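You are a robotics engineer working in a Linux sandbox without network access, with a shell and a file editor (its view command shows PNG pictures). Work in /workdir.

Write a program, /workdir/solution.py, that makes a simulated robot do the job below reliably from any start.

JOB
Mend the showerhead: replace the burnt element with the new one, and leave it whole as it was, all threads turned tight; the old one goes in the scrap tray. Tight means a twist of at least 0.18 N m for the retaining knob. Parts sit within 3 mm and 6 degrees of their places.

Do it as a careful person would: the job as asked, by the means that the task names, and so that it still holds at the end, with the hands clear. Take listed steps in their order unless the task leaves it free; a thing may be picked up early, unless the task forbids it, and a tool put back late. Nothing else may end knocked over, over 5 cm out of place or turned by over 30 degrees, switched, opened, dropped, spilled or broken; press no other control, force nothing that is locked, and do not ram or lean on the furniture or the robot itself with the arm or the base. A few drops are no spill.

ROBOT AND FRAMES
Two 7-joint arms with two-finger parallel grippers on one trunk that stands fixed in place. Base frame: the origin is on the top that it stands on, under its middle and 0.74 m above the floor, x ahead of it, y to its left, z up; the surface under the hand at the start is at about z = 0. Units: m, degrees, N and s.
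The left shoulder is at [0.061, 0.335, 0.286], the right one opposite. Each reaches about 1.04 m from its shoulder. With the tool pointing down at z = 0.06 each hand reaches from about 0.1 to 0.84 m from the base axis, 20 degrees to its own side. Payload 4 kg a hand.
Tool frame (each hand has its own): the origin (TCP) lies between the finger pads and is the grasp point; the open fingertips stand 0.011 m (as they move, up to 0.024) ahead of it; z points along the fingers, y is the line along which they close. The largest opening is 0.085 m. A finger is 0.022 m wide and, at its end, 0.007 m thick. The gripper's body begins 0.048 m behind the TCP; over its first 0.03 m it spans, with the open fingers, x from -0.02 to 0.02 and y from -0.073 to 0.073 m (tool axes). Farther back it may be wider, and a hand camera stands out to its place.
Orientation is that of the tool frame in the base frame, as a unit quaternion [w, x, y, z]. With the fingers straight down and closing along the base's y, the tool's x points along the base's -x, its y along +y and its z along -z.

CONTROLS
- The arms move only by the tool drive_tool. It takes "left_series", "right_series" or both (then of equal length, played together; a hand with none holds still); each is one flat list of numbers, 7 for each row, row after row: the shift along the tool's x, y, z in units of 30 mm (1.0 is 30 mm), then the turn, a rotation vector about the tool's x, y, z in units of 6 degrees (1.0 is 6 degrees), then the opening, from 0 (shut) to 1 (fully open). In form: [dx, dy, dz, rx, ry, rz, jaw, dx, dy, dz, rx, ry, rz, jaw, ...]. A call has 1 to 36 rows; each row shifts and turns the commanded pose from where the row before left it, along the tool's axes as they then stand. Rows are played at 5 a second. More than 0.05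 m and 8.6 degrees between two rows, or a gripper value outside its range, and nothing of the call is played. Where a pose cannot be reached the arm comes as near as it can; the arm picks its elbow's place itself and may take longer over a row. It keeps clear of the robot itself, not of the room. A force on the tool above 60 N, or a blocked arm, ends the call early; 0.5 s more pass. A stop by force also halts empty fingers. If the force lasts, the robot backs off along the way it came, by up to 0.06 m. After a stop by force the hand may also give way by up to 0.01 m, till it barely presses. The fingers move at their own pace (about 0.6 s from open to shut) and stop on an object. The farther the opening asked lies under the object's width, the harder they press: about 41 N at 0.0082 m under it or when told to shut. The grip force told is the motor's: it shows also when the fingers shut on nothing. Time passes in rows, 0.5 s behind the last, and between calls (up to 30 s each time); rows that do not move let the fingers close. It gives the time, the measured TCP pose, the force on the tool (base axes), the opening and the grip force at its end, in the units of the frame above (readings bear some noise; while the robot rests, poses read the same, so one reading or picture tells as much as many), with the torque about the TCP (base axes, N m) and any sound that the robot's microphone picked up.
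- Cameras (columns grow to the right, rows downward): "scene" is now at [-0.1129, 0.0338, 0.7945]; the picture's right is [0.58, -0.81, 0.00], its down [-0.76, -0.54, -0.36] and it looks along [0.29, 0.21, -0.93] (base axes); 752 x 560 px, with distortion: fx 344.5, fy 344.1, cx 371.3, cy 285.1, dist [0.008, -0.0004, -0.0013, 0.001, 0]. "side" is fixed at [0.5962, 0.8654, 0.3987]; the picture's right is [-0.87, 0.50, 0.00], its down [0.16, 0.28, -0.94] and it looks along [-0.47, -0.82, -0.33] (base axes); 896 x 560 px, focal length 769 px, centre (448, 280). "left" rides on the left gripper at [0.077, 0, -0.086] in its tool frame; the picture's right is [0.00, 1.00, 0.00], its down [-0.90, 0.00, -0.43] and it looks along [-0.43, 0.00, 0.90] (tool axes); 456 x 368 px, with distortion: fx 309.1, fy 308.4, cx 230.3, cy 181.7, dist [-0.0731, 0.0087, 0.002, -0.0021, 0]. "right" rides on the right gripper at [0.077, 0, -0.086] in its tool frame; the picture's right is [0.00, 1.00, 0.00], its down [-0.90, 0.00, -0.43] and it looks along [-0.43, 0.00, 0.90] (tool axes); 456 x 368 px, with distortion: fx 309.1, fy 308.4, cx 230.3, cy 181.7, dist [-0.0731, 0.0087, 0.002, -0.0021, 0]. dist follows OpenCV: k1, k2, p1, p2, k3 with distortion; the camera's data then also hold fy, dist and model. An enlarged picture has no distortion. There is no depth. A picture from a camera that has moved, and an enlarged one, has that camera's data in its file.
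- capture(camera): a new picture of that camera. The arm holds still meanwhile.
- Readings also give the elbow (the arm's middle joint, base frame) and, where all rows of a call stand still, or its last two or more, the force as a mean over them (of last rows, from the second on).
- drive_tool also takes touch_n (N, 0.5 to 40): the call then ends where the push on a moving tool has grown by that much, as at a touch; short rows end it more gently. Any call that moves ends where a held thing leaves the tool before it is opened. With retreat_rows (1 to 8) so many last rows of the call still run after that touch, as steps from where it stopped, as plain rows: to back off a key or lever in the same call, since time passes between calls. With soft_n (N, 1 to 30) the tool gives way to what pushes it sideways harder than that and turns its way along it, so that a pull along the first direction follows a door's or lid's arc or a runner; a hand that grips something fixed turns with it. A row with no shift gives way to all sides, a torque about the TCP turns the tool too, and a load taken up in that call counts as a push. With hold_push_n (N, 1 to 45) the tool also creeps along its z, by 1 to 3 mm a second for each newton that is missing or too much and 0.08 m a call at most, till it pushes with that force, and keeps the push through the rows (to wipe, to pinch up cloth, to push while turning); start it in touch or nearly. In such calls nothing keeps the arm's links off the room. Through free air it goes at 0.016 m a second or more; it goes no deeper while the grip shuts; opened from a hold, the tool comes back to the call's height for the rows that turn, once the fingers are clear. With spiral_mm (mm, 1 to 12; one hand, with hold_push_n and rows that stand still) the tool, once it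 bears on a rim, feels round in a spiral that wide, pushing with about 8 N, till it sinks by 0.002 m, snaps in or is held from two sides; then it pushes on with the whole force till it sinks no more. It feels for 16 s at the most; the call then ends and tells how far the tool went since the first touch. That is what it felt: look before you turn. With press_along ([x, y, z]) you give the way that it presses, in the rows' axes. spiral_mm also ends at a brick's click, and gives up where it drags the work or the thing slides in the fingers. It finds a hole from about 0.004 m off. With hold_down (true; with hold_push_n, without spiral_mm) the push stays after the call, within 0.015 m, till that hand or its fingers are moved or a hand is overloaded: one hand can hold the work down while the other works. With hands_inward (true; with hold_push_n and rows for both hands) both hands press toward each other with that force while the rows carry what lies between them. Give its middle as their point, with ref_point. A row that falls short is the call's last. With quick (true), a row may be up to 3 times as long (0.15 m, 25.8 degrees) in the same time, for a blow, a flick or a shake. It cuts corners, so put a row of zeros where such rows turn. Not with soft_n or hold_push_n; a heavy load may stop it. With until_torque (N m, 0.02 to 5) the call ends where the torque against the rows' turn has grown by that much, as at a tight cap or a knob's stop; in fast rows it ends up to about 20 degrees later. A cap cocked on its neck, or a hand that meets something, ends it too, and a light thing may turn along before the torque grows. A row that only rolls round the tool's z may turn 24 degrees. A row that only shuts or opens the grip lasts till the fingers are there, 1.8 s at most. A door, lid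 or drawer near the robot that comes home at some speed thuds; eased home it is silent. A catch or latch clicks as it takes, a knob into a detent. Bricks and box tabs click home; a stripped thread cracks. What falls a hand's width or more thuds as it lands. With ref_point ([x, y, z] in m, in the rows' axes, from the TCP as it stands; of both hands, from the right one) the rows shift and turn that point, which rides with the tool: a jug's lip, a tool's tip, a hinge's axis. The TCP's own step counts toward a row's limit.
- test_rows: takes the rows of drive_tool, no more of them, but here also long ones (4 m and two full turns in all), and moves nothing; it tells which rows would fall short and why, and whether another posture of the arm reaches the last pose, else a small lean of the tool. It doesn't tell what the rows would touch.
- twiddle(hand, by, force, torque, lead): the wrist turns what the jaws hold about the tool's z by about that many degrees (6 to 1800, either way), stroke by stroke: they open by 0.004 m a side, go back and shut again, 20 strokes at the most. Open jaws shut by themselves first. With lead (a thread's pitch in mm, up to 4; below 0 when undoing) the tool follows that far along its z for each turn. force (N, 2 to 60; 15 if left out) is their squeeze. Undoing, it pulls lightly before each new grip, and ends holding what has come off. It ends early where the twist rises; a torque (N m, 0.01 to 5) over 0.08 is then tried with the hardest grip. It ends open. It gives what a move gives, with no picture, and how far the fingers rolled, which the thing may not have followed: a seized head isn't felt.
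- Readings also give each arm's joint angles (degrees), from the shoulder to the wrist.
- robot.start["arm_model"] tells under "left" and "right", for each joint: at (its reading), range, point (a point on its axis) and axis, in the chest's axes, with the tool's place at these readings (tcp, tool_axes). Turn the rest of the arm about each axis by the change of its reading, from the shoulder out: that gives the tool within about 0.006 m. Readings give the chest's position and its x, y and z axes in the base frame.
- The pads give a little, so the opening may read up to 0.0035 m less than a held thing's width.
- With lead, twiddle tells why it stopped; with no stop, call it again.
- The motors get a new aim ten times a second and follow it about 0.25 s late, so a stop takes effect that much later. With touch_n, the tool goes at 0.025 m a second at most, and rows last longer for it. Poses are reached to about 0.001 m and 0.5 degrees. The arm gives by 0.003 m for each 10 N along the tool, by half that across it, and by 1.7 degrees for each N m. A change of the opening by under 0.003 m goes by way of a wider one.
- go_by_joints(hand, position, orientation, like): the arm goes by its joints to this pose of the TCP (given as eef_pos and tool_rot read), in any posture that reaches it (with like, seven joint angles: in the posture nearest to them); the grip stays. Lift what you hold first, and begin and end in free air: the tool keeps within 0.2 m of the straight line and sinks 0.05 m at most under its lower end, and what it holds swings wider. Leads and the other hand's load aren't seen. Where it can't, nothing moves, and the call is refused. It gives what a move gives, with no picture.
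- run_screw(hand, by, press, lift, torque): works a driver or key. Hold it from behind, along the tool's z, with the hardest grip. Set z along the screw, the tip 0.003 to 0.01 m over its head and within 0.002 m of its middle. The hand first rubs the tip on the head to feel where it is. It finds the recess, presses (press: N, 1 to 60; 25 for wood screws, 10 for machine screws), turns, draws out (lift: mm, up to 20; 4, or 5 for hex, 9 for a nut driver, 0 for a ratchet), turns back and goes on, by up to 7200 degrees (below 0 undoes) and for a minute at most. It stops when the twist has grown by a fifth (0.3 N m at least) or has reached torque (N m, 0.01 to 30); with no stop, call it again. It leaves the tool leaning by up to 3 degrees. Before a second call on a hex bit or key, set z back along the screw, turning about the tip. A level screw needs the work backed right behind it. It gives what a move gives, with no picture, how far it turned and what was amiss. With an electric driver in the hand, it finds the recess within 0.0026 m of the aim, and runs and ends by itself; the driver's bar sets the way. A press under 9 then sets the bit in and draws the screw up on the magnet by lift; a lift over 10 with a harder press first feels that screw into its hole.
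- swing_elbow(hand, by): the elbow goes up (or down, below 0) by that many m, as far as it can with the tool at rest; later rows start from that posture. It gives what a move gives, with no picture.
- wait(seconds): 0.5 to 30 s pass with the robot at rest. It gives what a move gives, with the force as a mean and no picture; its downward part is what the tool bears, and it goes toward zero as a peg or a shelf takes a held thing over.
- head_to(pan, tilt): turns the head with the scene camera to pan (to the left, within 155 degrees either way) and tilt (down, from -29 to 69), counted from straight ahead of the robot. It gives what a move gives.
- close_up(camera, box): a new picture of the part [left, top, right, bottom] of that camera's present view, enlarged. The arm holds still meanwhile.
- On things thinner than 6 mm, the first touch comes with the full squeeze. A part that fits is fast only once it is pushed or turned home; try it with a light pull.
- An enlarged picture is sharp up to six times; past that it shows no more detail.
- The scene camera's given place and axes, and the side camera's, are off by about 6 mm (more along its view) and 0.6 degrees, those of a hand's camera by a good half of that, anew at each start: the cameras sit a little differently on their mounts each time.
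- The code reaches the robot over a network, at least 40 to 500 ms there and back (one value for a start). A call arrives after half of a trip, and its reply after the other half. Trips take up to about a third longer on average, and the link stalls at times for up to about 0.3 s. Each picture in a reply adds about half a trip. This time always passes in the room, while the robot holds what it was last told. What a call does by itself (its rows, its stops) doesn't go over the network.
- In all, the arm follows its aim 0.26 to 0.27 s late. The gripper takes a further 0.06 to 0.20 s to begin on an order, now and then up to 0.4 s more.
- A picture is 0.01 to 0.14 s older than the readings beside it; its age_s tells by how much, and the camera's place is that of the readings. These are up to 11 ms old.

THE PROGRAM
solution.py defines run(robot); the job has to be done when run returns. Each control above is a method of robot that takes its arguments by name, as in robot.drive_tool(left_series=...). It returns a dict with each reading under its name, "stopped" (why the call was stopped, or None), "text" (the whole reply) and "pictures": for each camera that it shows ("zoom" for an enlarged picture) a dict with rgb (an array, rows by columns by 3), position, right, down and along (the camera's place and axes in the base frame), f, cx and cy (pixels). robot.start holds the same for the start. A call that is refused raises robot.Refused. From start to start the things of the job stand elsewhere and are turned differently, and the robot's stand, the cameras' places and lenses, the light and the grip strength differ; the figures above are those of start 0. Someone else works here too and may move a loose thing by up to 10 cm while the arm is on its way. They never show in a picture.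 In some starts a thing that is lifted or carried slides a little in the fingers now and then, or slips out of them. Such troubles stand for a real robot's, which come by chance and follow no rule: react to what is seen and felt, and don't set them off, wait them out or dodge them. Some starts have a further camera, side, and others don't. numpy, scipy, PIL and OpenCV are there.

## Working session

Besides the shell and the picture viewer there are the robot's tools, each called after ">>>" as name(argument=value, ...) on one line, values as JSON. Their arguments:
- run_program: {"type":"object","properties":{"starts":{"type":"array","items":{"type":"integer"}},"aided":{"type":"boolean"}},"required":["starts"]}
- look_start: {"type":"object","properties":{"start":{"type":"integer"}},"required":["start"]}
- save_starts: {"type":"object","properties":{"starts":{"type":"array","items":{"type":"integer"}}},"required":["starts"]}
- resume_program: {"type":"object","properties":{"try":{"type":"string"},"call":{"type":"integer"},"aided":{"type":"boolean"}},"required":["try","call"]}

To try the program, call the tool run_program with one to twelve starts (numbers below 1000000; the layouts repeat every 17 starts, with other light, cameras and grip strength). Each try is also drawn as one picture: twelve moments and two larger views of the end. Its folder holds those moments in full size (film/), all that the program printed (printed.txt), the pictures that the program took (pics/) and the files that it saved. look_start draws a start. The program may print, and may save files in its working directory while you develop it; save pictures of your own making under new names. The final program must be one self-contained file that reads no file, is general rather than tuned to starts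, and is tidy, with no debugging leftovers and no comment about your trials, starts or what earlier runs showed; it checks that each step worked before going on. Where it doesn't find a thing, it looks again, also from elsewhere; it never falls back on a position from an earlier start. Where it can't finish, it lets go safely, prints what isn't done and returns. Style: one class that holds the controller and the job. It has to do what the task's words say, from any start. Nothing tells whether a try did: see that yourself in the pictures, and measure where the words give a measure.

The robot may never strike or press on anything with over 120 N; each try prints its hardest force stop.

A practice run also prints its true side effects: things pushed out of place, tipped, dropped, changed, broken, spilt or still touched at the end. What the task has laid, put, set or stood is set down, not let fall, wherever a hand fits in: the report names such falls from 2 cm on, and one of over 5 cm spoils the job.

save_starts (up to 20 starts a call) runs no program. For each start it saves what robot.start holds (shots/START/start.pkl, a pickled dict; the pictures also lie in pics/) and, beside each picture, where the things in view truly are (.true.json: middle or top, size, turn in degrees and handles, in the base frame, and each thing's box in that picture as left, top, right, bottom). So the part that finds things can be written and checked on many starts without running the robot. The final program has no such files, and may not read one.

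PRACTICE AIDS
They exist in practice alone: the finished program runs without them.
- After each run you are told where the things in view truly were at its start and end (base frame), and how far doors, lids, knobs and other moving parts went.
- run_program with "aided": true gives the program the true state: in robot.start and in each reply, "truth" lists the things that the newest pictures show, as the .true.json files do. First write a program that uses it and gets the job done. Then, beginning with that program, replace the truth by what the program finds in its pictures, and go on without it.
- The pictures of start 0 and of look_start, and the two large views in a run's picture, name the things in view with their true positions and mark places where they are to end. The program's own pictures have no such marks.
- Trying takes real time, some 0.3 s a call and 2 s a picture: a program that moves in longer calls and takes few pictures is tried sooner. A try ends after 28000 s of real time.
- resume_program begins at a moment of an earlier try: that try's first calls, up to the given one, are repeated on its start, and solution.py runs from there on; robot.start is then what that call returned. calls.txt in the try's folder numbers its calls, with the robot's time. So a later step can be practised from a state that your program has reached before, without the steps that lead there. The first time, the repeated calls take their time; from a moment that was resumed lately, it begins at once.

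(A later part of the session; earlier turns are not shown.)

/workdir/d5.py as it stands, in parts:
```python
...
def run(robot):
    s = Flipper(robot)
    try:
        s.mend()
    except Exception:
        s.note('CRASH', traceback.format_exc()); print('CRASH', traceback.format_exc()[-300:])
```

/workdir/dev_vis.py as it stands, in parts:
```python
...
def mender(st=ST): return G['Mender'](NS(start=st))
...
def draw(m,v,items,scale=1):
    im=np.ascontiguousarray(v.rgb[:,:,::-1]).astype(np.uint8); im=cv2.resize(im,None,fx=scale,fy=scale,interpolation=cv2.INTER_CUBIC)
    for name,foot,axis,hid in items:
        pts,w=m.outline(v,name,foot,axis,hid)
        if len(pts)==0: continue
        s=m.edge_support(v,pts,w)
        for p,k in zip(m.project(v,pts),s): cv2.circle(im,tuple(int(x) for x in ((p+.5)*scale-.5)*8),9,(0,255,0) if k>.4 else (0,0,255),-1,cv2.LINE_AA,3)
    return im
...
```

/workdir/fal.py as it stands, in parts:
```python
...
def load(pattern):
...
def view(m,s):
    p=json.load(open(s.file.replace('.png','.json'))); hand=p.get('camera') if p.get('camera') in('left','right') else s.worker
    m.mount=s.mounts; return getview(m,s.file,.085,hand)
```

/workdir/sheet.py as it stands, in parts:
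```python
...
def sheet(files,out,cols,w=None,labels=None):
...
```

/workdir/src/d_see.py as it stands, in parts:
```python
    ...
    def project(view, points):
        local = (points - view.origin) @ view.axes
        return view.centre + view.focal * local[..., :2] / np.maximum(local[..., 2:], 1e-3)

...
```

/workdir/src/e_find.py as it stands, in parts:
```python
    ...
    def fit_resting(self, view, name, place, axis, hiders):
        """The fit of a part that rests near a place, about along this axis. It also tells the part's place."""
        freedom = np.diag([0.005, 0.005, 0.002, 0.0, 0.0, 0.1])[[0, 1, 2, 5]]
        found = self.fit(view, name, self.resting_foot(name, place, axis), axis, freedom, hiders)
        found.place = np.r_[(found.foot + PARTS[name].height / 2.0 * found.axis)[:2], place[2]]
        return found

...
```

```bash
cd /workdir; cat src/h_job.py; cat t35.py fal.py d5.py
```

```text
    # ------------------------------------------------------------------- the job

    def choose_worker(self):
        """The worker is the hand that leaves the other the most room and best reaches the parts and the tray."""
        merits = {}
        for hand in HANDS:
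            if self.over_rod(hand) is not None:
                errands = [self.reach_tray(hand)] + [self.reach_for(hand, name, [0.0]) for name in self.loose]
                effort = sum(0.1 * found[0] if found else 0.6 for found in errands)
                merits[hand] = max(self.hold_merit(hand), -10.0) - effort
        if not merits:
            raise RuntimeError("neither hand can get at the showerhead")
        self.worker, self.rod_yaw = max(merits, key=merits.get), None

    def unscrew_knob(self):
        hand = self.worker
        if "knob" in self.stack:
            foot = self.grasp_knob(self.hold_pipe())
            low, high = self.hold.stroke
            while True:
                foot, _ = self.turn_knob(foot, high)
                if foot[2] > PARTS["knob"].seat + 0.005 and self.lift_knob():
                    break
                if foot[2] > ROD_TOP + 0.002:
                    raise RuntimeError("the knob does not come off")
                self.regrip_knob(foot, low)
            self.stack.remove("knob")
            self.release_pipe()
        if self.held[hand]:
            self.park(hand, taker=hand)

    def take_off(self, name):
        hand = self.worker
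        if name in self.stack:
            self.view_showerhead()
            self.grasp(hand, name, self.seat(name))
            self.lift(hand, ROD_TOP + 0.008)
            self.stack.remove(name)
        if self.held[hand]:
            self.park(hand, taker=hand)

    def pull_element(self):
        hand, name = self.worker, "burnt element"
        if name in self.stack:
            self.hold_pipe()
            self.grasp(hand, name, self.seat(name))
            self.move_to_height(hand, self.aim[hand][2] + 0.012, step=0.002)
            self.lift(hand, ROD_TOP + 0.008)
            self.stack.remove(name)
            self.release_pipe()

    def scrap_element(self):
        name = "burnt element"
        self.pull_element()
        for _ in range(4):
            for hand in (self.worker, OTHER[self.worker]):
                found = self.reach_tray(hand)
                if found:
                    break
            else:
                raise RuntimeError("neither hand can get at the scrap tray")
            self.fetch(hand, name)
            pose = found[1]
            self.travel(hand, self.raised(pose, self.hover_height(hand)), pose)
            tray = self.find_scrap_tray(self.capture(hand))
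            if tray is None or self.depth(tray)[self.map_cells(pose)] < 0.03:
                self.tray = self.search_for(hand, "scrap tray", self.find_scrap_tray)
                self.in_tray |= self.tray
                self.update_ground()
                continue
            if self.set_down(hand, np.r_[pose[:2], TRAY_FLOOR], *pose[3:]):
                self.move_to_height(hand, HOVER_HEIGHT, step=0.03, still=1)
                if not self.shows_scrap(self.capture(hand)):
                    raise RuntimeError("the burnt element is not to be seen in the scrap tray")
                return
        raise RuntimeError("the burnt element could not be set down in the scrap tray")

    def slide_onto_rod(self, name):
        """Lower the held part over the rod. If it comes to rest on the rod's tip, try again, also beside its middle."""
        hand = self.worker
        for aside in ROD_SEARCH:
            self.view_showerhead()
            self.fit_held(hand)
            pose = self.carrying_pose(hand, self.seat(name, self.rod + aside), self.rod_yaw)
            if self.lower(hand, pose, ROD_TOP + 0.018 - PARTS[name].seat) < MOST_SLIDE:
                return
            self.lift(hand, ROD_TOP + 0.018)
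        raise RuntimeError(f"the {name} did not go onto the rod")

    def push_home(self):
        """Press the held element into its catch."""
        self.move_to_height(self.worker, self.aim[self.worker][2] - 0.012, step=0.002, touch_n=20.0)

    def put_on(self, name):
        if name not in self.stack:
            self.fetch(self.worker, name)
            self.slide_onto_rod(name)
            self.stack.append(name)
            if name == "new element":
                self.push_home()
            self.let_go(self.worker)
        self.check_seat(name)

    def check_seat(self, name):
        """See that the part sits in its place. If it is too high, an element is pressed again and a cover taken off."""
        hand, foot = self.worker, self.find_on_rod(name)
        if foot is None:
            self.stack.remove(name)
            self.lost = (hand, name)
            raise RuntimeError(f"the {name} is not to be seen on the rod")
        if foot[2] - PARTS[name].seat < (KNOB_TOLERANCE if name == "knob" else SEAT_TOLERANCE):
            return
        if name == "new element":
            self.grasp(hand, name, foot)
            self.push_home()
        elif name in COVERS:
            self.grasp(hand, name, foot)
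            self.lift(hand, ROD_TOP + 0.018)
            self.stack.remove(name)
        raise RuntimeError(f"the {name} does not sit in its place")

    def screw_knob(self):
        hand = self.worker
        if "knob" not in self.stack:
            self.fetch(hand, "knob")
        view = self.hold_pipe()
        if "knob" in self.stack:
            foot = self.grasp_knob(view)
        else:
            self.start_thread()
            self.stack.append("knob")
            foot = np.r_[self.rod, THREAD_START]
        low, high = self.hold.stroke
        turned, tight = 0.0, False
        while not tight:
            if turned > MOST_TURNS * 360.0:
                raise RuntimeError("the knob does not become tight")
            foot[2] = max(foot[2], PARTS["knob"].seat)
            self.regrip_knob(foot, high)
            foot, stopped = self.turn_knob(foot, low, until_torque=SEATING_TORQUE)
            tight = stopped and self.tighten_knob(foot)
            turned += max(high - self.aim[hand][3], 3.0 * LAST_TURN)
        self.let_go(hand)
        self.release_pipe()
        self.check_seat("knob")

    def rise(self, hand):
        """Take a hand up to where it hovers. If the other arm is in its way, it steps aside."""
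        height = max(self.aim[hand][2], self.hover_height(hand))
        risen = self.attempt(partial(self.move_to_height, hand, height, step=0.01))
        if not risen and "out of reach" in self.state["text"]:
            away = self.heading(self.bearing(self.aim[hand][:2] - self.arms[OTHER[hand]].base))
            self.move(hand, self.aim[hand] + np.r_[0.03 * away, 0.0, 0.0, 0.0], step=0.01)
            self.move_to_height(hand, height, step=0.01)

    def recover(self):
        """Get the hands into free air. What is on the rod stays there."""
        for hand in HANDS:
            held = self.held[hand]
            if held and (held.name in self.stack or not self.holds(hand, held.name)):
                self.let_go(hand)
                if held.name not in self.stack:
                    self.lost = (hand, held.name)
        if self.hold:
            hand = OTHER[self.hold.holder]
            if not self.held[hand]:
                self.set_jaw(hand, PARTS["knob"].width + FINGER_ROOM)
            self.move_to_height(hand, max(self.aim[hand][2], ROD_TOP + 0.012 + PARTS["knob"].grip), step=0.008)
            self.release_pipe()
        for hand in HANDS:
            self.rise(hand)

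    def withdraw(self):
        """Set down what is still held, and take both hands away."""
        for hand in HANDS:
            if self.held[hand]:
                self.park(hand, taker=hand)
        for hand in HANDS:
            self.go_to_rest(hand)

    def steps(self):
        return [("find the showerhead, the new element and the scrap tray", self.survey),
                ("unscrew the knob", self.unscrew_knob),
                *((f"take off the {name}", partial(self.take_off, name)) for name in COVERS),
                ("move the burnt element to the scrap tray", self.scrap_element),
                *((f"put on the {name}", partial(self.put_on, name)) for name in ("new element", *COVERS[::-1])),
                ("screw the knob tight", self.screw_knob)]

    def attempt(self, action):
        """Do something; if it goes wrong, say why and tell False."""
        try:
            action()
            return True
        except (RuntimeError, self.robot.Refused) as trouble:
            print(f"Trouble: {trouble}.")
            return False

    def get_ready(self):
        if self.worker is None and self.tray is not None:
            self.choose_worker()
        if self.lost:
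            self.find_lost()
        for name in list(self.fallen):
            self.stand_up(name)

    def do_step(self, action):
        for _ in range(TRIES):
            if self.attempt(self.get_ready) and self.attempt(action):
                return True
            self.attempt(self.recover)
        return False

    def mend(self):
        steps = self.steps()
        while steps and self.do_step(steps[0][1]):
            steps.pop(0)
        self.attempt(self.withdraw)
        print("Not done: " + "; ".join(words for words, _ in steps) + "." if steps else "The showerhead is mended.")


def run(robot):
    Mender(robot).mend()
from fal import *
import sys,time
G['FALLEN_FIT']=0
S=load(sys.argv[1]); kind=sys.argv[2]; ims=[]; labs=[]; run=None
for s in S:
    if s.kind!=kind or (len(sys.argv)>3 and s.name!=sys.argv[3]): continue
    if s.run!=run:
        run=s.run; m=mender(); P=pics(run); fs=[P[c] for c in sorted(P)][:8]
        for h in('left','right'): m.learn_table_colour(h,[getview(m,f,.085,h) for f in fs if h in os.path.basename(f)])
        st=sorted(glob.glob(f'runs/{run}/state_*.pkl'))
    v=view(m,s); t=time.time()
    if kind=='far':
        f=m.find_fallen(v,s.name)
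    else:
        f0=NS(place=np.r_[s.centre[:2]+np.random.normal(0,.0007,2),.002],axis=s.axis if s.axis.any() else UP); m.fallen={s.name:0*UP}
        f=m.tell_ends(v,s.name,f0)
    if f is None: print(s.run,s.n,s.tilt,'NONE'); ims.append(draw(m,v,[])); labs.append('none'); continue
    err=(f.place-s.centre)[:2]*1000; ang=np.degrees(np.arccos(np.clip(f.axis@s.axis,-1,1)))
    bad=np.linalg.norm(err)>3 or (min(ang,180-ang) if kind=='far' else ang)>8
    print(s.run,s.n,s.name,s.tilt,'err',err.round(1),'ang',round(ang),'score',round(f.score,2),f.points,round(m.merit(f),2),[(round(k.evidence,1),round(k.score,2)) for k in getattr(f,'sides',[])],f'{time.time()-t:.1f}s','BAD' if bad else '')
    if bad: ims.append(draw(m,v,[(s.name,f.foot,f.axis,[])])); labs.append(f'{s.run[-2:]}:{s.n}')
if ims: sheet(ims[:12],'v/a.png',4,456,labels=labs)
# dev: labelled pictures of fallen parts
from dev_vis import *
import re,zlib
from sheet import sheet
PARTS,UP=G['PARTS'],G['UP']
def load(pattern):
    out=[]
    for d in sorted(glob.glob(f'runs/{pattern}')):
        run=os.path.basename(d); P=pics(run); tm={int(l.split()[0]):float(l.split()[1]) for l in open(d+'/calls.txt')}
        mounts={}
        for l in open(d+'/log.txt'):
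            k=re.search(r' mount (\w+) \d+ \[(.*)\]',l)
            if k: mounts[k[1]]=np.array(k[2].split(),float)/1000
            if ' PIC ' not in l: continue
            a=l.split('|'); w=a[0].split(); t=eval(a[3])
            if t is None: continue
            out.append(NS(run=run,n=int(w[0]),kind=w[3],name=' '.join(w[4:]),worker=a[1].strip(),axis=np.array(eval(a[2]),float),centre=np.array(t[0]),tilt=t[1],yaw=t[2],file=P[min(P,key=lambda c:abs(tm[c]-float(w[1])))],mounts=dict(mounts)))
    return out
def view(m,s):
    p=json.load(open(s.file.replace('.png','.json'))); hand=p.get('camera') if p.get('camera') in('left','right') else s.worker
    m.mount=s.mounts; return getview(m,s.file,.085,hand)


# ---------------------------------------------------------------- flip parts and take pictures (practice only)
PLAN = {1: ["new element"]}
STOP = 1


class Flipper(Dev):
    sign = 1

    def label(s, kind, name):
        t = s.truth.get(TN.get(name, name))
        s.note('PIC', kind, name, '|', s.worker, '|', list(np.round(s.sign * s.fallen.get(name, UP), 3)), '|', t and (t['centre'], t['tilt'], t['yaw']))
        return t

    def fit_fallen(s, view, name, place):
        t = s.label('near', name); hand = view.hand; start = s.aim[hand]
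        place = np.r_[t['centre'][:2], place[2]] if t else place
        for turn in (90., -90.):
            pose = start + [0, 0, 0, turn, 0]
            way = s.route(hand, pose, pose)
            if way:
                s.drive(hand, way + [pose]); s.close_up(hand, place + PARTS[name].radius * UP, 0.05); s.label('near', name); break
        pose = np.r_[start[:2] + np.random.uniform(-.08, .08, 2), .35, s.aim[hand][3], 0]
        way = s.route(hand, pose, pose)
        if way:
            s.drive(hand, way + [pose]); s.capture(hand); s.label('far', name)
        return SimpleNamespace(place=place, axis=s.fallen[name])

    def grasp_at(s, hand, name, pose, *a):
        super().grasp_at(hand, name, pose, *a); s.note(' graspat', hand, name, s.aim[hand] * [1000, 1000, 1000, 1, 1], 'short', round((s.aim[hand][2] - pose[2]) * 1000, 1), s.state[hand + '_width'], s.state[hand + '_force'])

    def flip(s, name):
        for s.sign in (-1, 1):
            s.fallen[name] = -UP
            if not s.do_step(lambda: None): return

    def topple(s, name, place):
        hand = s.worker
        s.fetch(hand, name)
        found = s.best_pose(hand, s.pose_choices(hand, place, .12, tilts=[-40., 40.]), s.room())
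        if not found: return s.note('NOTOPPLE')
        pose = found[1]; s.travel(hand, s.raised(pose, .2), pose); s.move(hand, s.raised(pose, .085), step=.01)
        s.let_go(hand); s.call('wait', seconds=2); s.rise(hand)
        s.capture(hand); s.call('capture', camera='scene'); t = s.truth.get(name)
        if t: s.fallen[name] = 0 * UP; s.view_fallen(name, np.r_[t['centre'][:2], 0.002])
        s.fallen.clear()

    def do_step(s, action):
        r = super().do_step(action)
        names = PLAN.pop(s.step + 1, []) if r else []
        for name in names:
            s.attempt(s.get_ready)
            if s.worker not in s.mount: s.attempt(s.view_showerhead)
            if name not in s.loose: continue
            home = s.loose[name].copy()
            s.flip(name)
            if name == 'new element': s.attempt(partial(s.topple, name, home))
        return r


def run(robot):
    s = Flipper(robot)
    try:
        s.mend()
    except Exception:
        s.note('CRASH', traceback.format_exc()); print('CRASH', traceback.format_exc()[-300:])
```

```bash
cd /workdir; cat dev_vis.py sheet.py ed.py; cat d1.py; cat d2.py; python - <<'E'
from fal import *
S=load('031_*')
import collections
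print(collections.Counter((s.kind,round(s.tilt)) for s in S))
E
```

```text
import pickle,json,numpy as np,cv2,glob,os
from types import SimpleNamespace as NS
from scipy.spatial.transform import Rotation as Rot
np.set_printoptions(precision=4,suppress=True,linewidth=170,legacy='1.25')
def source(): return ''.join(open(f).read() for f in sorted(glob.glob('/workdir/src/*.py')))
G={}; exec(compile(source(),'src','exec'),G)
ST=pickle.load(open('/workdir/shots/3/start.pkl','rb'))
def mender(st=ST): return G['Mender'](NS(start=st))
def tool_from(p):
    A=np.c_[p['right'],p['down'],p['along']]; c,s=np.cos(np.radians(25.6)),np.sin(np.radians(25.6))
    L=np.array([[0,1,0],[-c,0,-s],[-s,0,c]]).T
    R=A@L.T; return np.array(p['position'])-R@[.077,0,-.086],R
def getview(m,f,width=.06,hand=None):
    p=json.load(open(f.replace('.png','.json'))); p['rgb']=cv2.imread(f)[:,:,::-1]
    hand=hand or('left' if 'left' in os.path.basename(f) else 'right')
    t,R=tool_from(p); q=Rot.from_matrix(R).as_quat()
    m.state[hand+'_eef_pos']=t; m.state[hand+'_tool_rot']=[q[3],*q[:3]]; m.state[hand+'_width']=width
    return m.make_view(hand,p)
def draw(m,v,items,scale=1):
    im=np.ascontiguousarray(v.rgb[:,:,::-1]).astype(np.uint8); im=cv2.resize(im,None,fx=scale,fy=scale,interpolation=cv2.INTER_CUBIC)
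    for name,foot,axis,hid in items:
        pts,w=m.outline(v,name,foot,axis,hid)
        if len(pts)==0: continue
        s=m.edge_support(v,pts,w)
        for p,k in zip(m.project(v,pts),s): cv2.circle(im,tuple(int(x) for x in ((p+.5)*scale-.5)*8),9,(0,255,0) if k>.4 else (0,0,255),-1,cv2.LINE_AA,3)
    return im
def pics(run):
    calls=[int(l.split()[0]) for l in open(f'/workdir/runs/{run}/calls.txt') if 'close_up' in l or 'capture' in l]
    fs=[f for f in sorted(glob.glob(f'/workdir/runs/{run}/pics/*.png')) if not os.path.basename(f).startswith('000')]
    return dict(zip(calls,fs[len(fs)-len(calls):]))
def restore(run,step):
    import zlib
    m=mender(); m.__dict__.update(pickle.loads(zlib.decompress(open(glob.glob(f'/workdir/runs/{run}/state_{step}_*.pkl')[0],'rb').read()))); return m
import sys,cv2,numpy as np
def sheet(files,out,cols,w=None,labels=None):
    ims=[cv2.imread(f) if isinstance(f,str) else f for f in files]
    w=w or ims[0].shape[1]
    ims=[cv2.resize(i,(w,int(i.shape[0]*w/i.shape[1])),interpolation=cv2.INTER_AREA if w<i.shape[1] else cv2.INTER_CUBIC) for i in ims]
    h=max(i.shape[0] for i in ims)
    rows=(len(ims)+cols-1)//cols
    S=np.zeros((rows*h,cols*w,3),np.uint8)
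    for k,i in enumerate(ims):
        r,c=divmod(k,cols)
        S[r*h:r*h+i.shape[0],c*w:c*w+w]=i
        l=labels[k] if labels else (files[k] if isinstance(files[k],str) else str(k))
        cv2.putText(S,str(l)[-40:],(c*w+4,r*h+16),0,0.5,(0,0,0),3);cv2.putText(S,str(l)[-40:],(c*w+4,r*h+16),0,0.5,(0,255,255),1)
    cv2.imwrite(out,S)
if __name__=='__main__':
    sheet(sys.argv[4:],sys.argv[1],int(sys.argv[2]),int(sys.argv[3]))
A,B,C,D,E,F,Gh,H=['src/'+x for x in('a_head.py','b_arm.py','c_plan.py','d_see.py','e_find.py','f_look.py','g_handle.py','h_job.py')]
def sub(f,a,b,n=1):
    s=open(f).read(); assert s.count(a)==n,(f,a,s.count(a)); open(f,'w').write(s.replace(a,b))
def method(f,name,new):
    import re
    s=open(f).read(); m=re.search(r'(    @staticmethod\n)?    def '+name+r'\(.*?(?=\n\n    (def |@|# ---)|\n\n\ndef |\n?\Z)',s,re.S); assert m,name
    open(f,'w').write(s[:m.start()]+new.strip('\n')+s[m.end():] if new else s[:m.start()-2]+s[m.end():])


# ---------------------------------------------------------------- dev harness
import pickle, re, time, traceback, zlib, base64
np.set_printoptions(precision=1, suppress=True, linewidth=200, legacy='1.25')
TN = {"knob": "retaining knob", "rose": "spray rose", "strainer": "strainer disc", "chamber": "heating chamber",
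      "body": "shower body"}
RESUME = None
STOP = None


class Dev(Mender):
    n = 0
    step = 0
    quiet = False
    truth = {}

    def note(s, *a):
        with open('log.txt', 'a') as f:
            print(f"{s.n:3d} {s.state['time']:6.1f}", *a, file=f)

    def call(s, control, **k):
        s.n += 1
        try:
            r = super().call(control, **k)
        except s.robot.Refused as e:
            s.note('REFUSED', control, str(e)[:200]); raise
        if hasattr(s, 'tw') and s.worker: s.tw.append(r.get(s.worker + '_ft_torque', [0] * 3)[2])
        if r.get('pictures'):
            s.truth = {t['name']: t for t in r.get('truth') or []}
        h = re.findall(r'heard[^\n]*', r['text'])
        if h: s.note('HEARD', h)
        if r['stopped'] and 'asked' not in r['stopped'] or 'out of reach' in r['text']: s.note('STOP', r['text'].split(chr(10))[-1][:300], [r[h + '_eef_pos'] for h in HANDS])
        for hand in HANDS:
            if s.held[hand] and not s.holds(hand, s.held[hand].name): s.note('LOST', hand, s.held[hand].name, r[hand + '_width'])
        return r

    def true(s, name):
        t = s.truth.get(TN.get(name, name))
        if t is None: return None
        xy = np.array(t['centre'][:2]) + (.036 * s.heading(t['yaw']) if name == 'body' else 0)
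        return np.r_[xy, t.get('foot_top_z', [np.nan])[0]]

    def fit_standing(s, *a, **k):
        s.last = super().fit_standing(*a, **k); return s.last

    def find(s, *a):
        s.quiet = True; r = super().find(*a); s.quiet = False
        if r: s.note(' find', a[1], r.foot * 1000, round(r.score, 2), r.points)
        return r

    def fit(s, *a):
        s.last = super().fit(*a); return s.last

    def foot_on_rod(s, view, name):
        r = super().foot_on_rod(view, name); t = s.true(name)
        s.note(' onrod' if r is not None else ' NOTONROD', name, round(s.last.score, 2), s.last.points, '' if r is None else (r - s.seat(name)) * 1000, '' if t is None or r is None else f'err {(r - t) * 1000}')
        return r

    def confirm(s, view, name, foot, reach, rises=None):
        r = super().confirm(view, name, foot, reach, rises)
        if not s.quiet:
            t = s.true(name); f = s.last
            s.note(' see' if r else ' NOSEE', name, f.foot * 1000, 'moved', (f.foot - foot) * 1000, round(f.score, 2), f.points,
                   '' if t is None else f'err {(f.foot - t) * 1000}')
        return r

    def fit_mount(s, hand, *a):
        s.quiet = True; r = super().fit_mount(hand, *a); s.quiet = False
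        s.note(' mount', hand, len(a[0]), r if r is None else r * 1000); return r

    def fit_held(s, hand):
        r = super().fit_held(hand); h = s.held[hand]; t = s.true(h.name)
        s.note(' held' if r else ' NOHELD', h.name, h.foot * 1000, round(s.upright_tilt(hand), 1),
               '' if t is None else f'err {(s.held_pose(hand)[0] - t) * 1000}')
        return r

    def grasp(s, hand, name, foot):
        super().grasp(hand, name, foot); s.note(' grasp', hand, name, s.aim[hand][3:], s.held[hand].foot * 1000, s.state[hand + '_width'], s.state[hand + '_force'])

    def lower(s, hand, pose, f):
        r = super().lower(hand, pose, f); s.note(' lower', pose[:3] * 1000, pose[3:], round(r * 1000, 1), s.state[hand + '_force']); return r

    def let_go(s, hand):
        n = s.held[hand].name; r = super().let_go(hand); s.note(' letgo', n, r * 1000); return r

    def tighten_knob(s, foot):
        s.tw = []; r = super().tighten_knob(foot); s.note(' twist', round(s.aim[s.worker][3], 1), s.tw[-3:], r); return r

    def knob_is_on_thread(s):
        r = super().knob_is_on_thread(); s.note(' onthread', r, round(s.aim[s.worker][2] * 1000, 1)); return r

    def turn_knob(s, foot, yaw, step=ROLL_STEP, **o):
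        y = s.aim[s.worker][3]; r = super().turn_knob(foot, yaw, step, **o); w = s.worker
        if abs(yaw - y) > 4: s.note(' turn', round(y), round(s.aim[w][3]), round(r[0][2] * 1000, 1), r[1], s.state[w + '_force'], s.state[w + '_ft_torque'], s.state[w + '_width'])
        return r

    def plan_hold(s, *a):
        r = super().plan_hold(*a); s.note(' plan', a[0], r and (round(r.score, 2), r.elbow_out, r.lean, round(r.wait_yaw), np.round(r.stroke))); return r

    def in_reach(s, hand, poses):
        s.n += 1; r = super().in_reach(hand, poses)
        if not r: s.note(' NOREACH', hand, s.aim[hand] * [1000, 1000, 1000, 1, 1], poses[-1] * [1000, 1000, 1000, 1, 1])
        return r

    def is_bare(s, *a):
        r = super().is_bare(*a)
        if not r: s.note(' NOTBARE', a[1] * 1000)
        return r

    def attempt(s, action):
        try:
            action(); return True
        except (RuntimeError, s.robot.Refused) as e:
            print(f"{s.n} Trouble: {e}."); s.note('TROUBLE', e); return False

    def mend(s):
        steps = s.steps()
        while s.step < len(steps) and s.step != STOP:
            d = {k: v for k, v in s.__dict__.items() if k not in ('robot', 'last')}
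            d['state'] = {k: v for k, v in s.state.items() if k not in ('pictures', 'truth')}
            open(f'state_{s.step}_{s.n}.pkl', 'wb').write(zlib.compress(pickle.dumps(d)))
            s.note('STEP', s.step, steps[s.step][0], s.worker)
            if not s.do_step(steps[s.step][1]): break
            s.step += 1
        if s.step != STOP: s.attempt(s.withdraw)
        s.note('END', s.step); print('END', s.step, 'of', len(steps))


def run(robot):
    if RESUME:
        s = Dev.__new__(Dev); s.__dict__.update(pickle.loads(zlib.decompress(base64.b64decode(RESUME)))); s.robot = robot; s.state.update(robot.start)
    else:
        s = Dev(robot)
    try:
        s.mend()
    except Exception:
        s.note('CRASH', traceback.format_exc()); print('CRASH', traceback.format_exc()[-300:])


# ---------------------------------------------------------------- forced drops (practice only)
DROP_P = 0.6
TRIES = 3


class Dropper(Dev):
    due = None
    rng = None

    def arm_drop(s, name, span):
        if s.rng is None: s.rng = np.random.default_rng(int(abs(s.robot.start['left_eef_pos'][0] * s.robot.start['right_eef_pos'][1]) * 1e7) + int(s.robot.start['pictures']['left']['f'] * 100)); s.done = set()
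        key = (name, s.step); s.due = None
        if key not in s.done:
            s.done.add(key)
            if s.rng.random() < DROP_P: s.due = s.state['time'] + s.rng.uniform(*span)

    def grasp(s, hand, name, foot):
        super().grasp(hand, name, foot); s.due = None
        if name != 'knob' or name not in s.stack: s.arm_drop(name, (1.5, 9.))

    def lift_knob(s):
        r = super().lift_knob()
        if r: s.arm_drop('knob', (0., 12.))
        return r

    def let_go(s, hand):
        s.due = None; return super().let_go(hand)

    def call(s, control, **k):
        hand = next((h for h in HANDS if h + '_series' in k and s.held[h]), None)
        if control != 'drive_tool' or s.due is None or hand is None: return super().call(control, **k)
        rows = np.reshape(k[hand + '_series'], (-1, 7)); i = max(int((s.due - s.state['time']) / .2), 0)
        if i >= len(rows): return super().call(control, **k)
        name = s.held[hand].name; s.due = None
        rows = rows[:min(i + 3, 36)].copy(); rows[i:, 6] = (PARTS[name].width + .008) / FULL_OPENING
        held, s.held[hand] = s.held[hand], None
        super().call(control, **{**k, hand + '_series': rows.ravel().tolist()})
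        r = super().call('drive_tool', **{hand + '_series': [0.] * 14}); s.held[hand] = held
        foot = s.held_pose(hand)[0]; s.held[hand] = None
        super().call('wait', seconds=1.5); T = {}
        for cam in ('scene', hand): super().call('capture', camera=cam); T.update(s.truth)
        s.held[hand] = held; t = T.get(TN.get(name, name))
        s.note('DROP', name, 'step', s.step, 'from', foot * 1000, 'rod', s.rod * 1000, t and {k: v for k, v in t.items() if k not in ('name', 'box', 'handles')})
        r = dict(r, stopped='the held thing left the tool'); s.state.update(r); return r


def run(robot):
    s = Dropper(robot)
    try:
        s.mend()
    except Exception:
        s.note('CRASH', traceback.format_exc()); print('CRASH', traceback.format_exc()[-300:])
Counter({('near', 0): 40, ('near', 90): 26, ('near', 180): 20, ('far', 0): 16, ('far', 90): 14, ('far', 180): 10})
```

```bash
cd /workdir; cat > t36.py <<'E'
from fal import *
import sys
S=load(sys.argv[1]); kind=sys.argv[2]; tilts=eval(sys.argv[3]); ims=[]; labs=[]; m=mender()
for s in S:
    if s.kind!=kind or round(s.tilt) not in tilts or (len(sys.argv)>4 and s.name!=sys.argv[4]): continue
    v=view(m,s); c=m.project(v,s.centre); r=int(v.focal[0]*.045/np.linalg.norm(s.centre-v.origin))
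    im=cv2.getRectSubPix(np.ascontiguousarray(v.rgb[:,:,::-1]).astype(np.uint8),(2*r,2*r),tuple(map(float,c)))
    ims.append(cv2.resize(im,(228,228),interpolation=cv2.INTER_CUBIC)); labs.append(f'{s.run[-2:]}:{s.n} t{round(s.tilt)} r{r}')
sheet(ims[:40],'v/a.png',7,228,labels=labs)
E
python t36.py '031_*' far '[90]'; cp v/a.png v/b.png; python t36.py '031_*' near '[90]'
```

```text
(no output)
```

View /workdir/v/b.png

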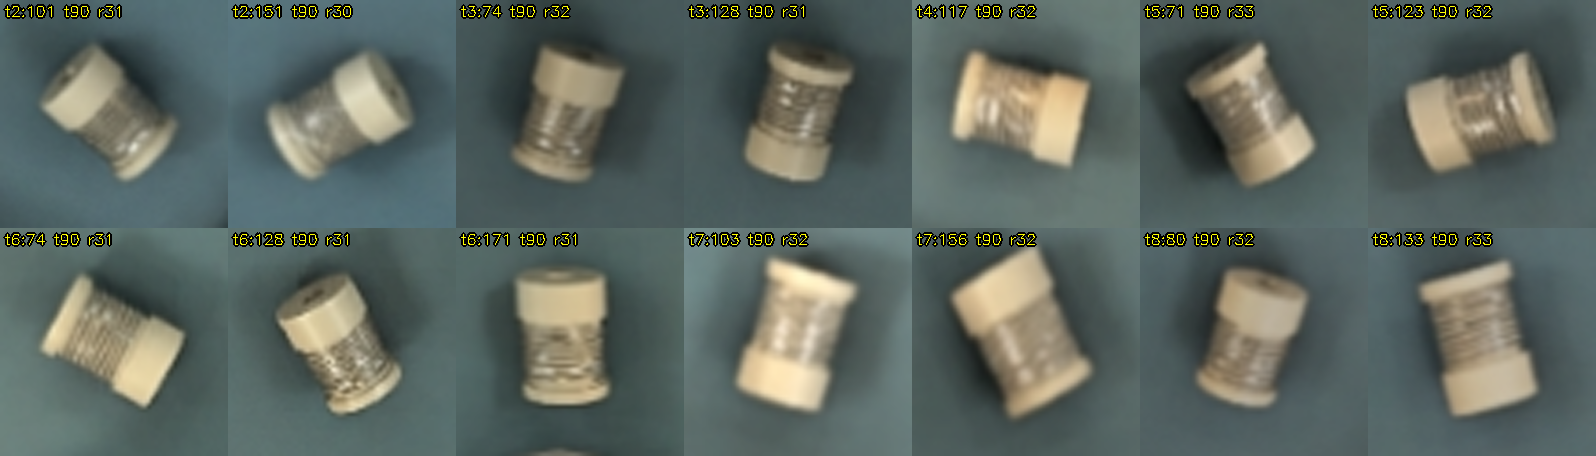

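View /workdir/v/a.png

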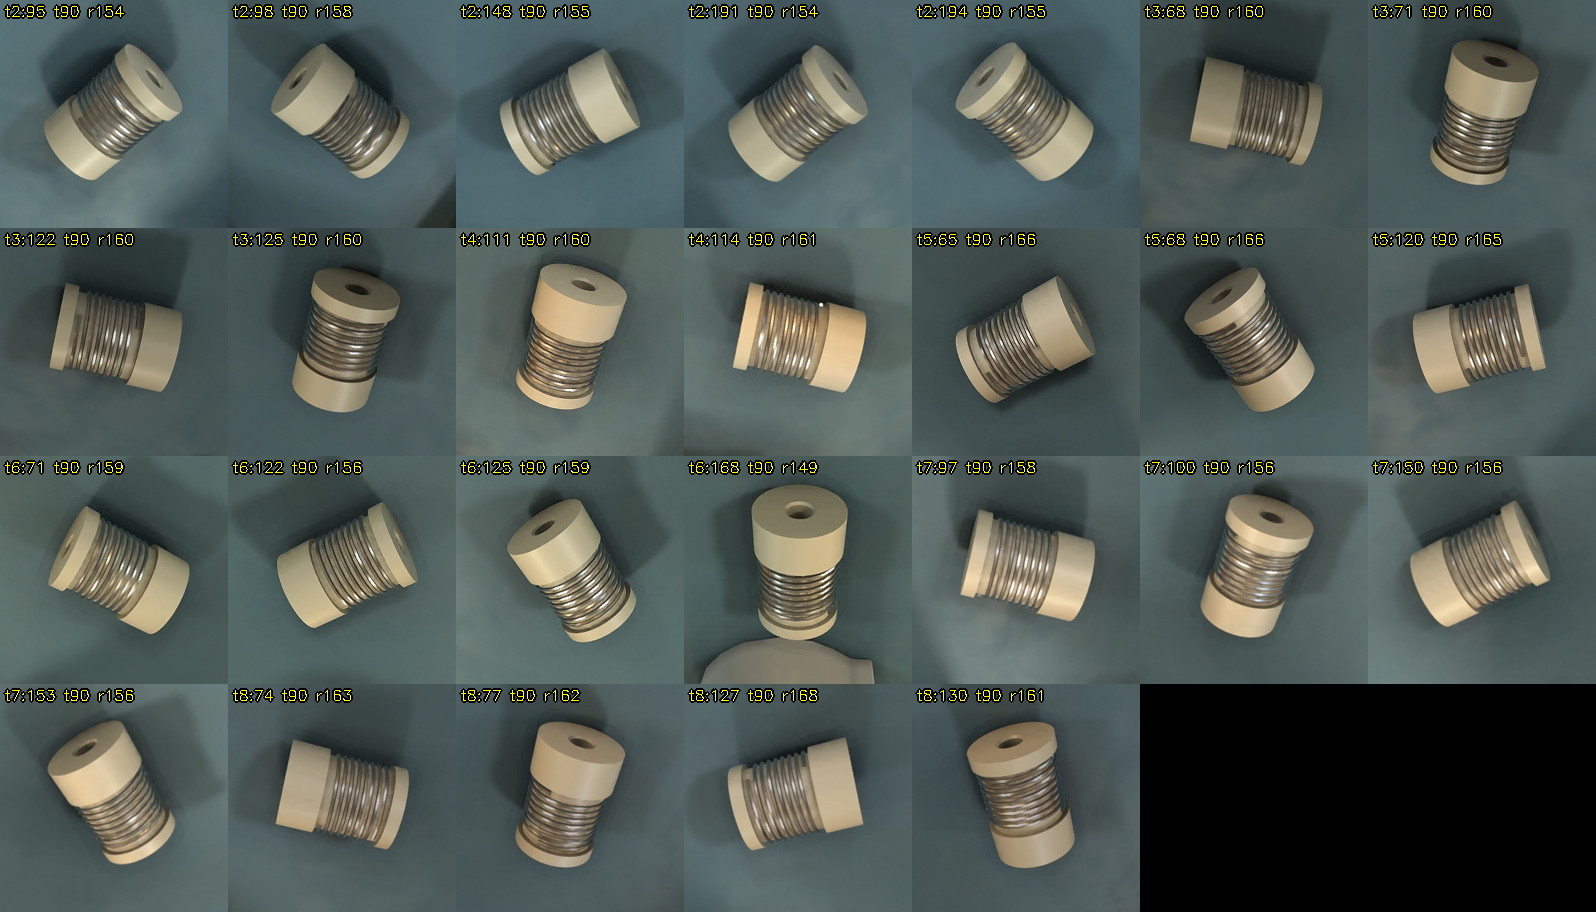

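```bash
cd /workdir; cat > t37.py <<'E'
from fal import *
import sys
S=load(sys.argv[1]); kind=sys.argv[2]; tilts=eval(sys.argv[3]); ims=[]; labs=[]; m=mender()
for s in S:
    if s.kind!=kind or round(s.tilt) not in tilts or (len(sys.argv)>4 and s.name!=sys.argv[4]): continue
    v=view(m,s); c=m.project(v,s.centre); r=int(v.focal[0]*.036/np.linalg.norm(s.centre-v.origin))
    if not s.axis.any(): continue
    f=m.fit_resting(v,s.name,np.r_[s.centre[:2],0.],s.axis,[])
    k=320/(2*r); im=draw(m,v,[(s.name,f.foot,f.axis,[])],k)
    ims.append(cv2.getRectSubPix(im,(320,320),tuple(map(float,c*k)))); labs.append(f'{s.run[-2:]}:{s.n} {f.score:.2f} {f.points}')
sheet(ims[:15],'v/a.png',5,320,labels=labs)
E
python t37.py '031_*' far '[90]'; cp v/a.png v/b.png; python t37.py '031_*' near '[90]'
```

```text
(no output)
```

View /workdir/v/b.png

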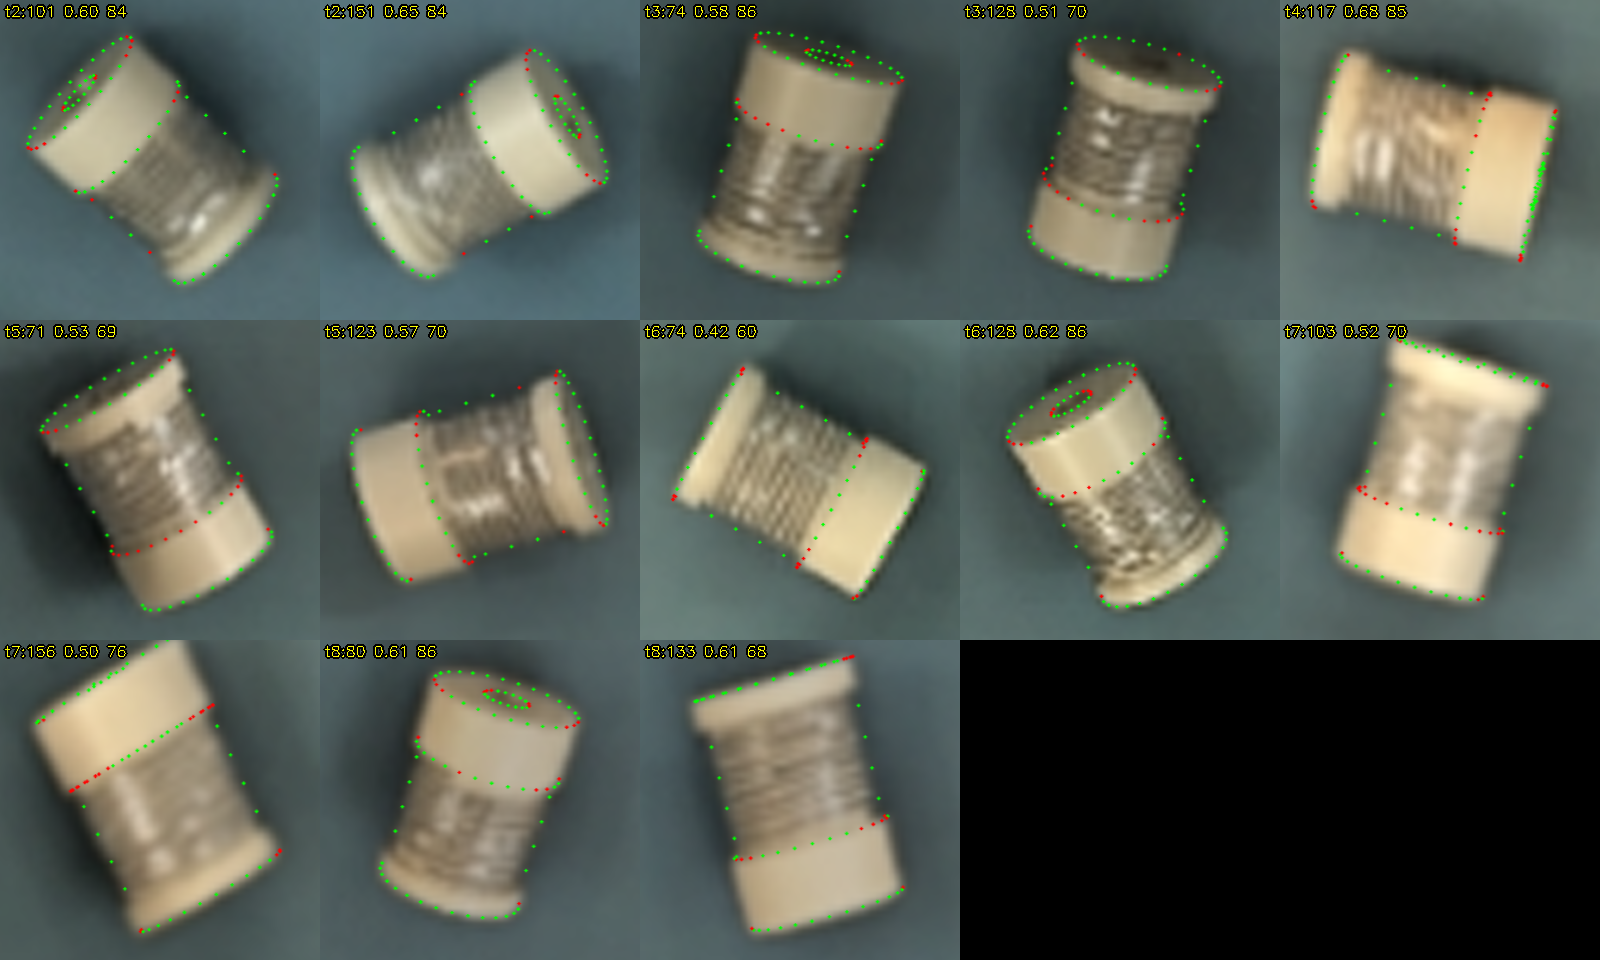

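View /workdir/v/a.png

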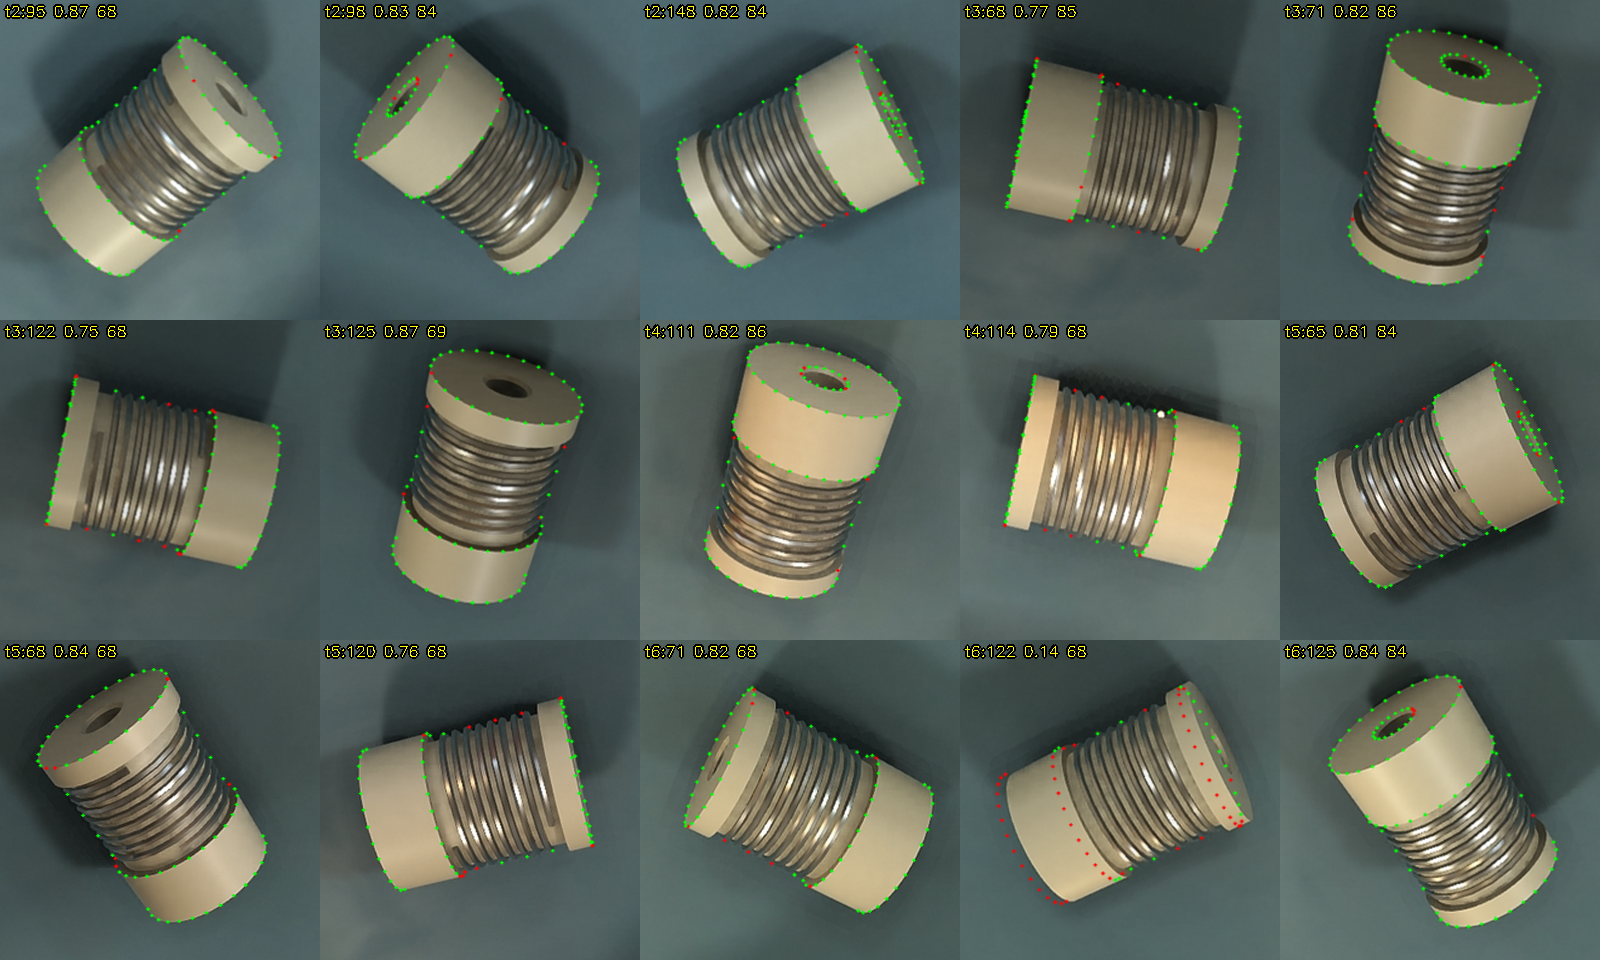

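```bash
cd /workdir; ls runs | sed 's/_start.*//' | uniq -c | tr '\n' ' '; echo; for f in $(grep -l "left the tool" runs/0[12]*/log.txt runs/031*/log.txt 2>/dev/null); do echo "== $f $(grep END $f)"; grep -h -E "STEP|left the tool" $f | grep -B1 "STOP" | grep -v '^--' | cut -c1-260; done; grep -l "left the tool" runs/022*/printed.txt runs/030*/printed.txt
```

```text
      1 002       1 003       1 004       1 005       1 006       1 007       1 008       1 009       1 010       1 011       1 012       1 013      12 014      12 015       1 016      12 017      12 018      12 019       1 020       6 021      12 022      12 023      12 024       2 025      12 026       1 027      12 028      12 029      12 030       8 031 
== runs/017_start26/log.txt 372  823.4 END 12
== runs/019_start56/log.txt 391  819.2 END 11
== runs/023_start69/log.txt 198  424.4 END 1
== runs/023_start70/log.txt 364  725.8 END 7
== runs/023_start71/log.txt 258  558.6 END 2
== runs/023_start72/log.txt 243  450.1 END 4
== runs/023_start73/log.txt 173  381.3 END 4
== runs/023_start74/log.txt 200  415.5 END 1
== runs/023_start75/log.txt 270  506.4 END 5
== runs/023_start76/log.txt 218  450.3 END 1
== runs/023_start77/log.txt 228  466.6 END 1
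== runs/023_start78/log.txt 321  617.2 END 5
== runs/023_start79/log.txt 307  643.1 END 11
== runs/023_start80/log.txt 275  518.5 END 5
== runs/024_start82/log.txt 327  751.0 END 11
== runs/026_start96/log.txt 325  741.5 END 11
== runs/031_start1/log.txt 
  0    0.0 STEP 0 find the showerhead, the new element and the scrap tray None
 73  114.7 STOP stopped in row 1 (right hand): the held thing left the tool; the commanded pose is now the measured one [[0.34, 0.5602, 0.3002], [0.3539, 0.0999, 0.0537]]
 73  114.7 TROUBLE the right arm was stopped: stopped in row 1 (right hand): the held thing left the tool; the commanded pose is now the measured one
 86  142.2 STOP stopped in row 6 (right hand): the held thing left the tool; the commanded pose is now the measured one [[0.34, 0.5604, 0.3002], [0.3531, 0.1019, 0.0411]]
 86  142.2 TROUBLE the right arm was stopped: stopped in row 6 (right hand): the held thing left the tool; the commanded pose is now the measured one
 94  159.1 STOP stopped in row 4 (right hand): the held thing left the tool; the commanded pose is now the measured one [[0.3401, 0.5604, 0.3002], [0.3495, 0.1008, 0.0459]]
 94  159.1 TROUBLE the right arm was stopped: stopped in row 4 (right hand): the held thing left the tool; the commanded pose is now the measured one
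100  172.4 STOP stopped in row 8 (right hand): the held thing left the tool; the commanded pose is now the measured one [[0.3401, 0.5604, 0.3002], [0.3477, 0.1004, 0.0619]]
100  172.4 TROUBLE the right arm was stopped: stopped in row 8 (right hand): the held thing left the tool; the commanded pose is now the measured one
101  174.7 STOP stopped in row 8 (right hand): the held thing left the tool; the commanded pose is now the measured one [[0.3401, 0.5604, 0.3002], [0.347, 0.1016, 0.1256]]
== runs/031_start4/log.txt 
  0    0.0 STEP 0 find the showerhead, the new element and the scrap tray None
124  194.6 STOP stopped in row 5 (right hand): the held thing left the tool; the commanded pose is now the measured one [[0.3401, 0.5597, 0.3], [0.3264, 0.036, 0.2634]]
runs/030_start127/printed.txt
runs/030_start130/printed.txt
runs/030_start137/printed.txt
```

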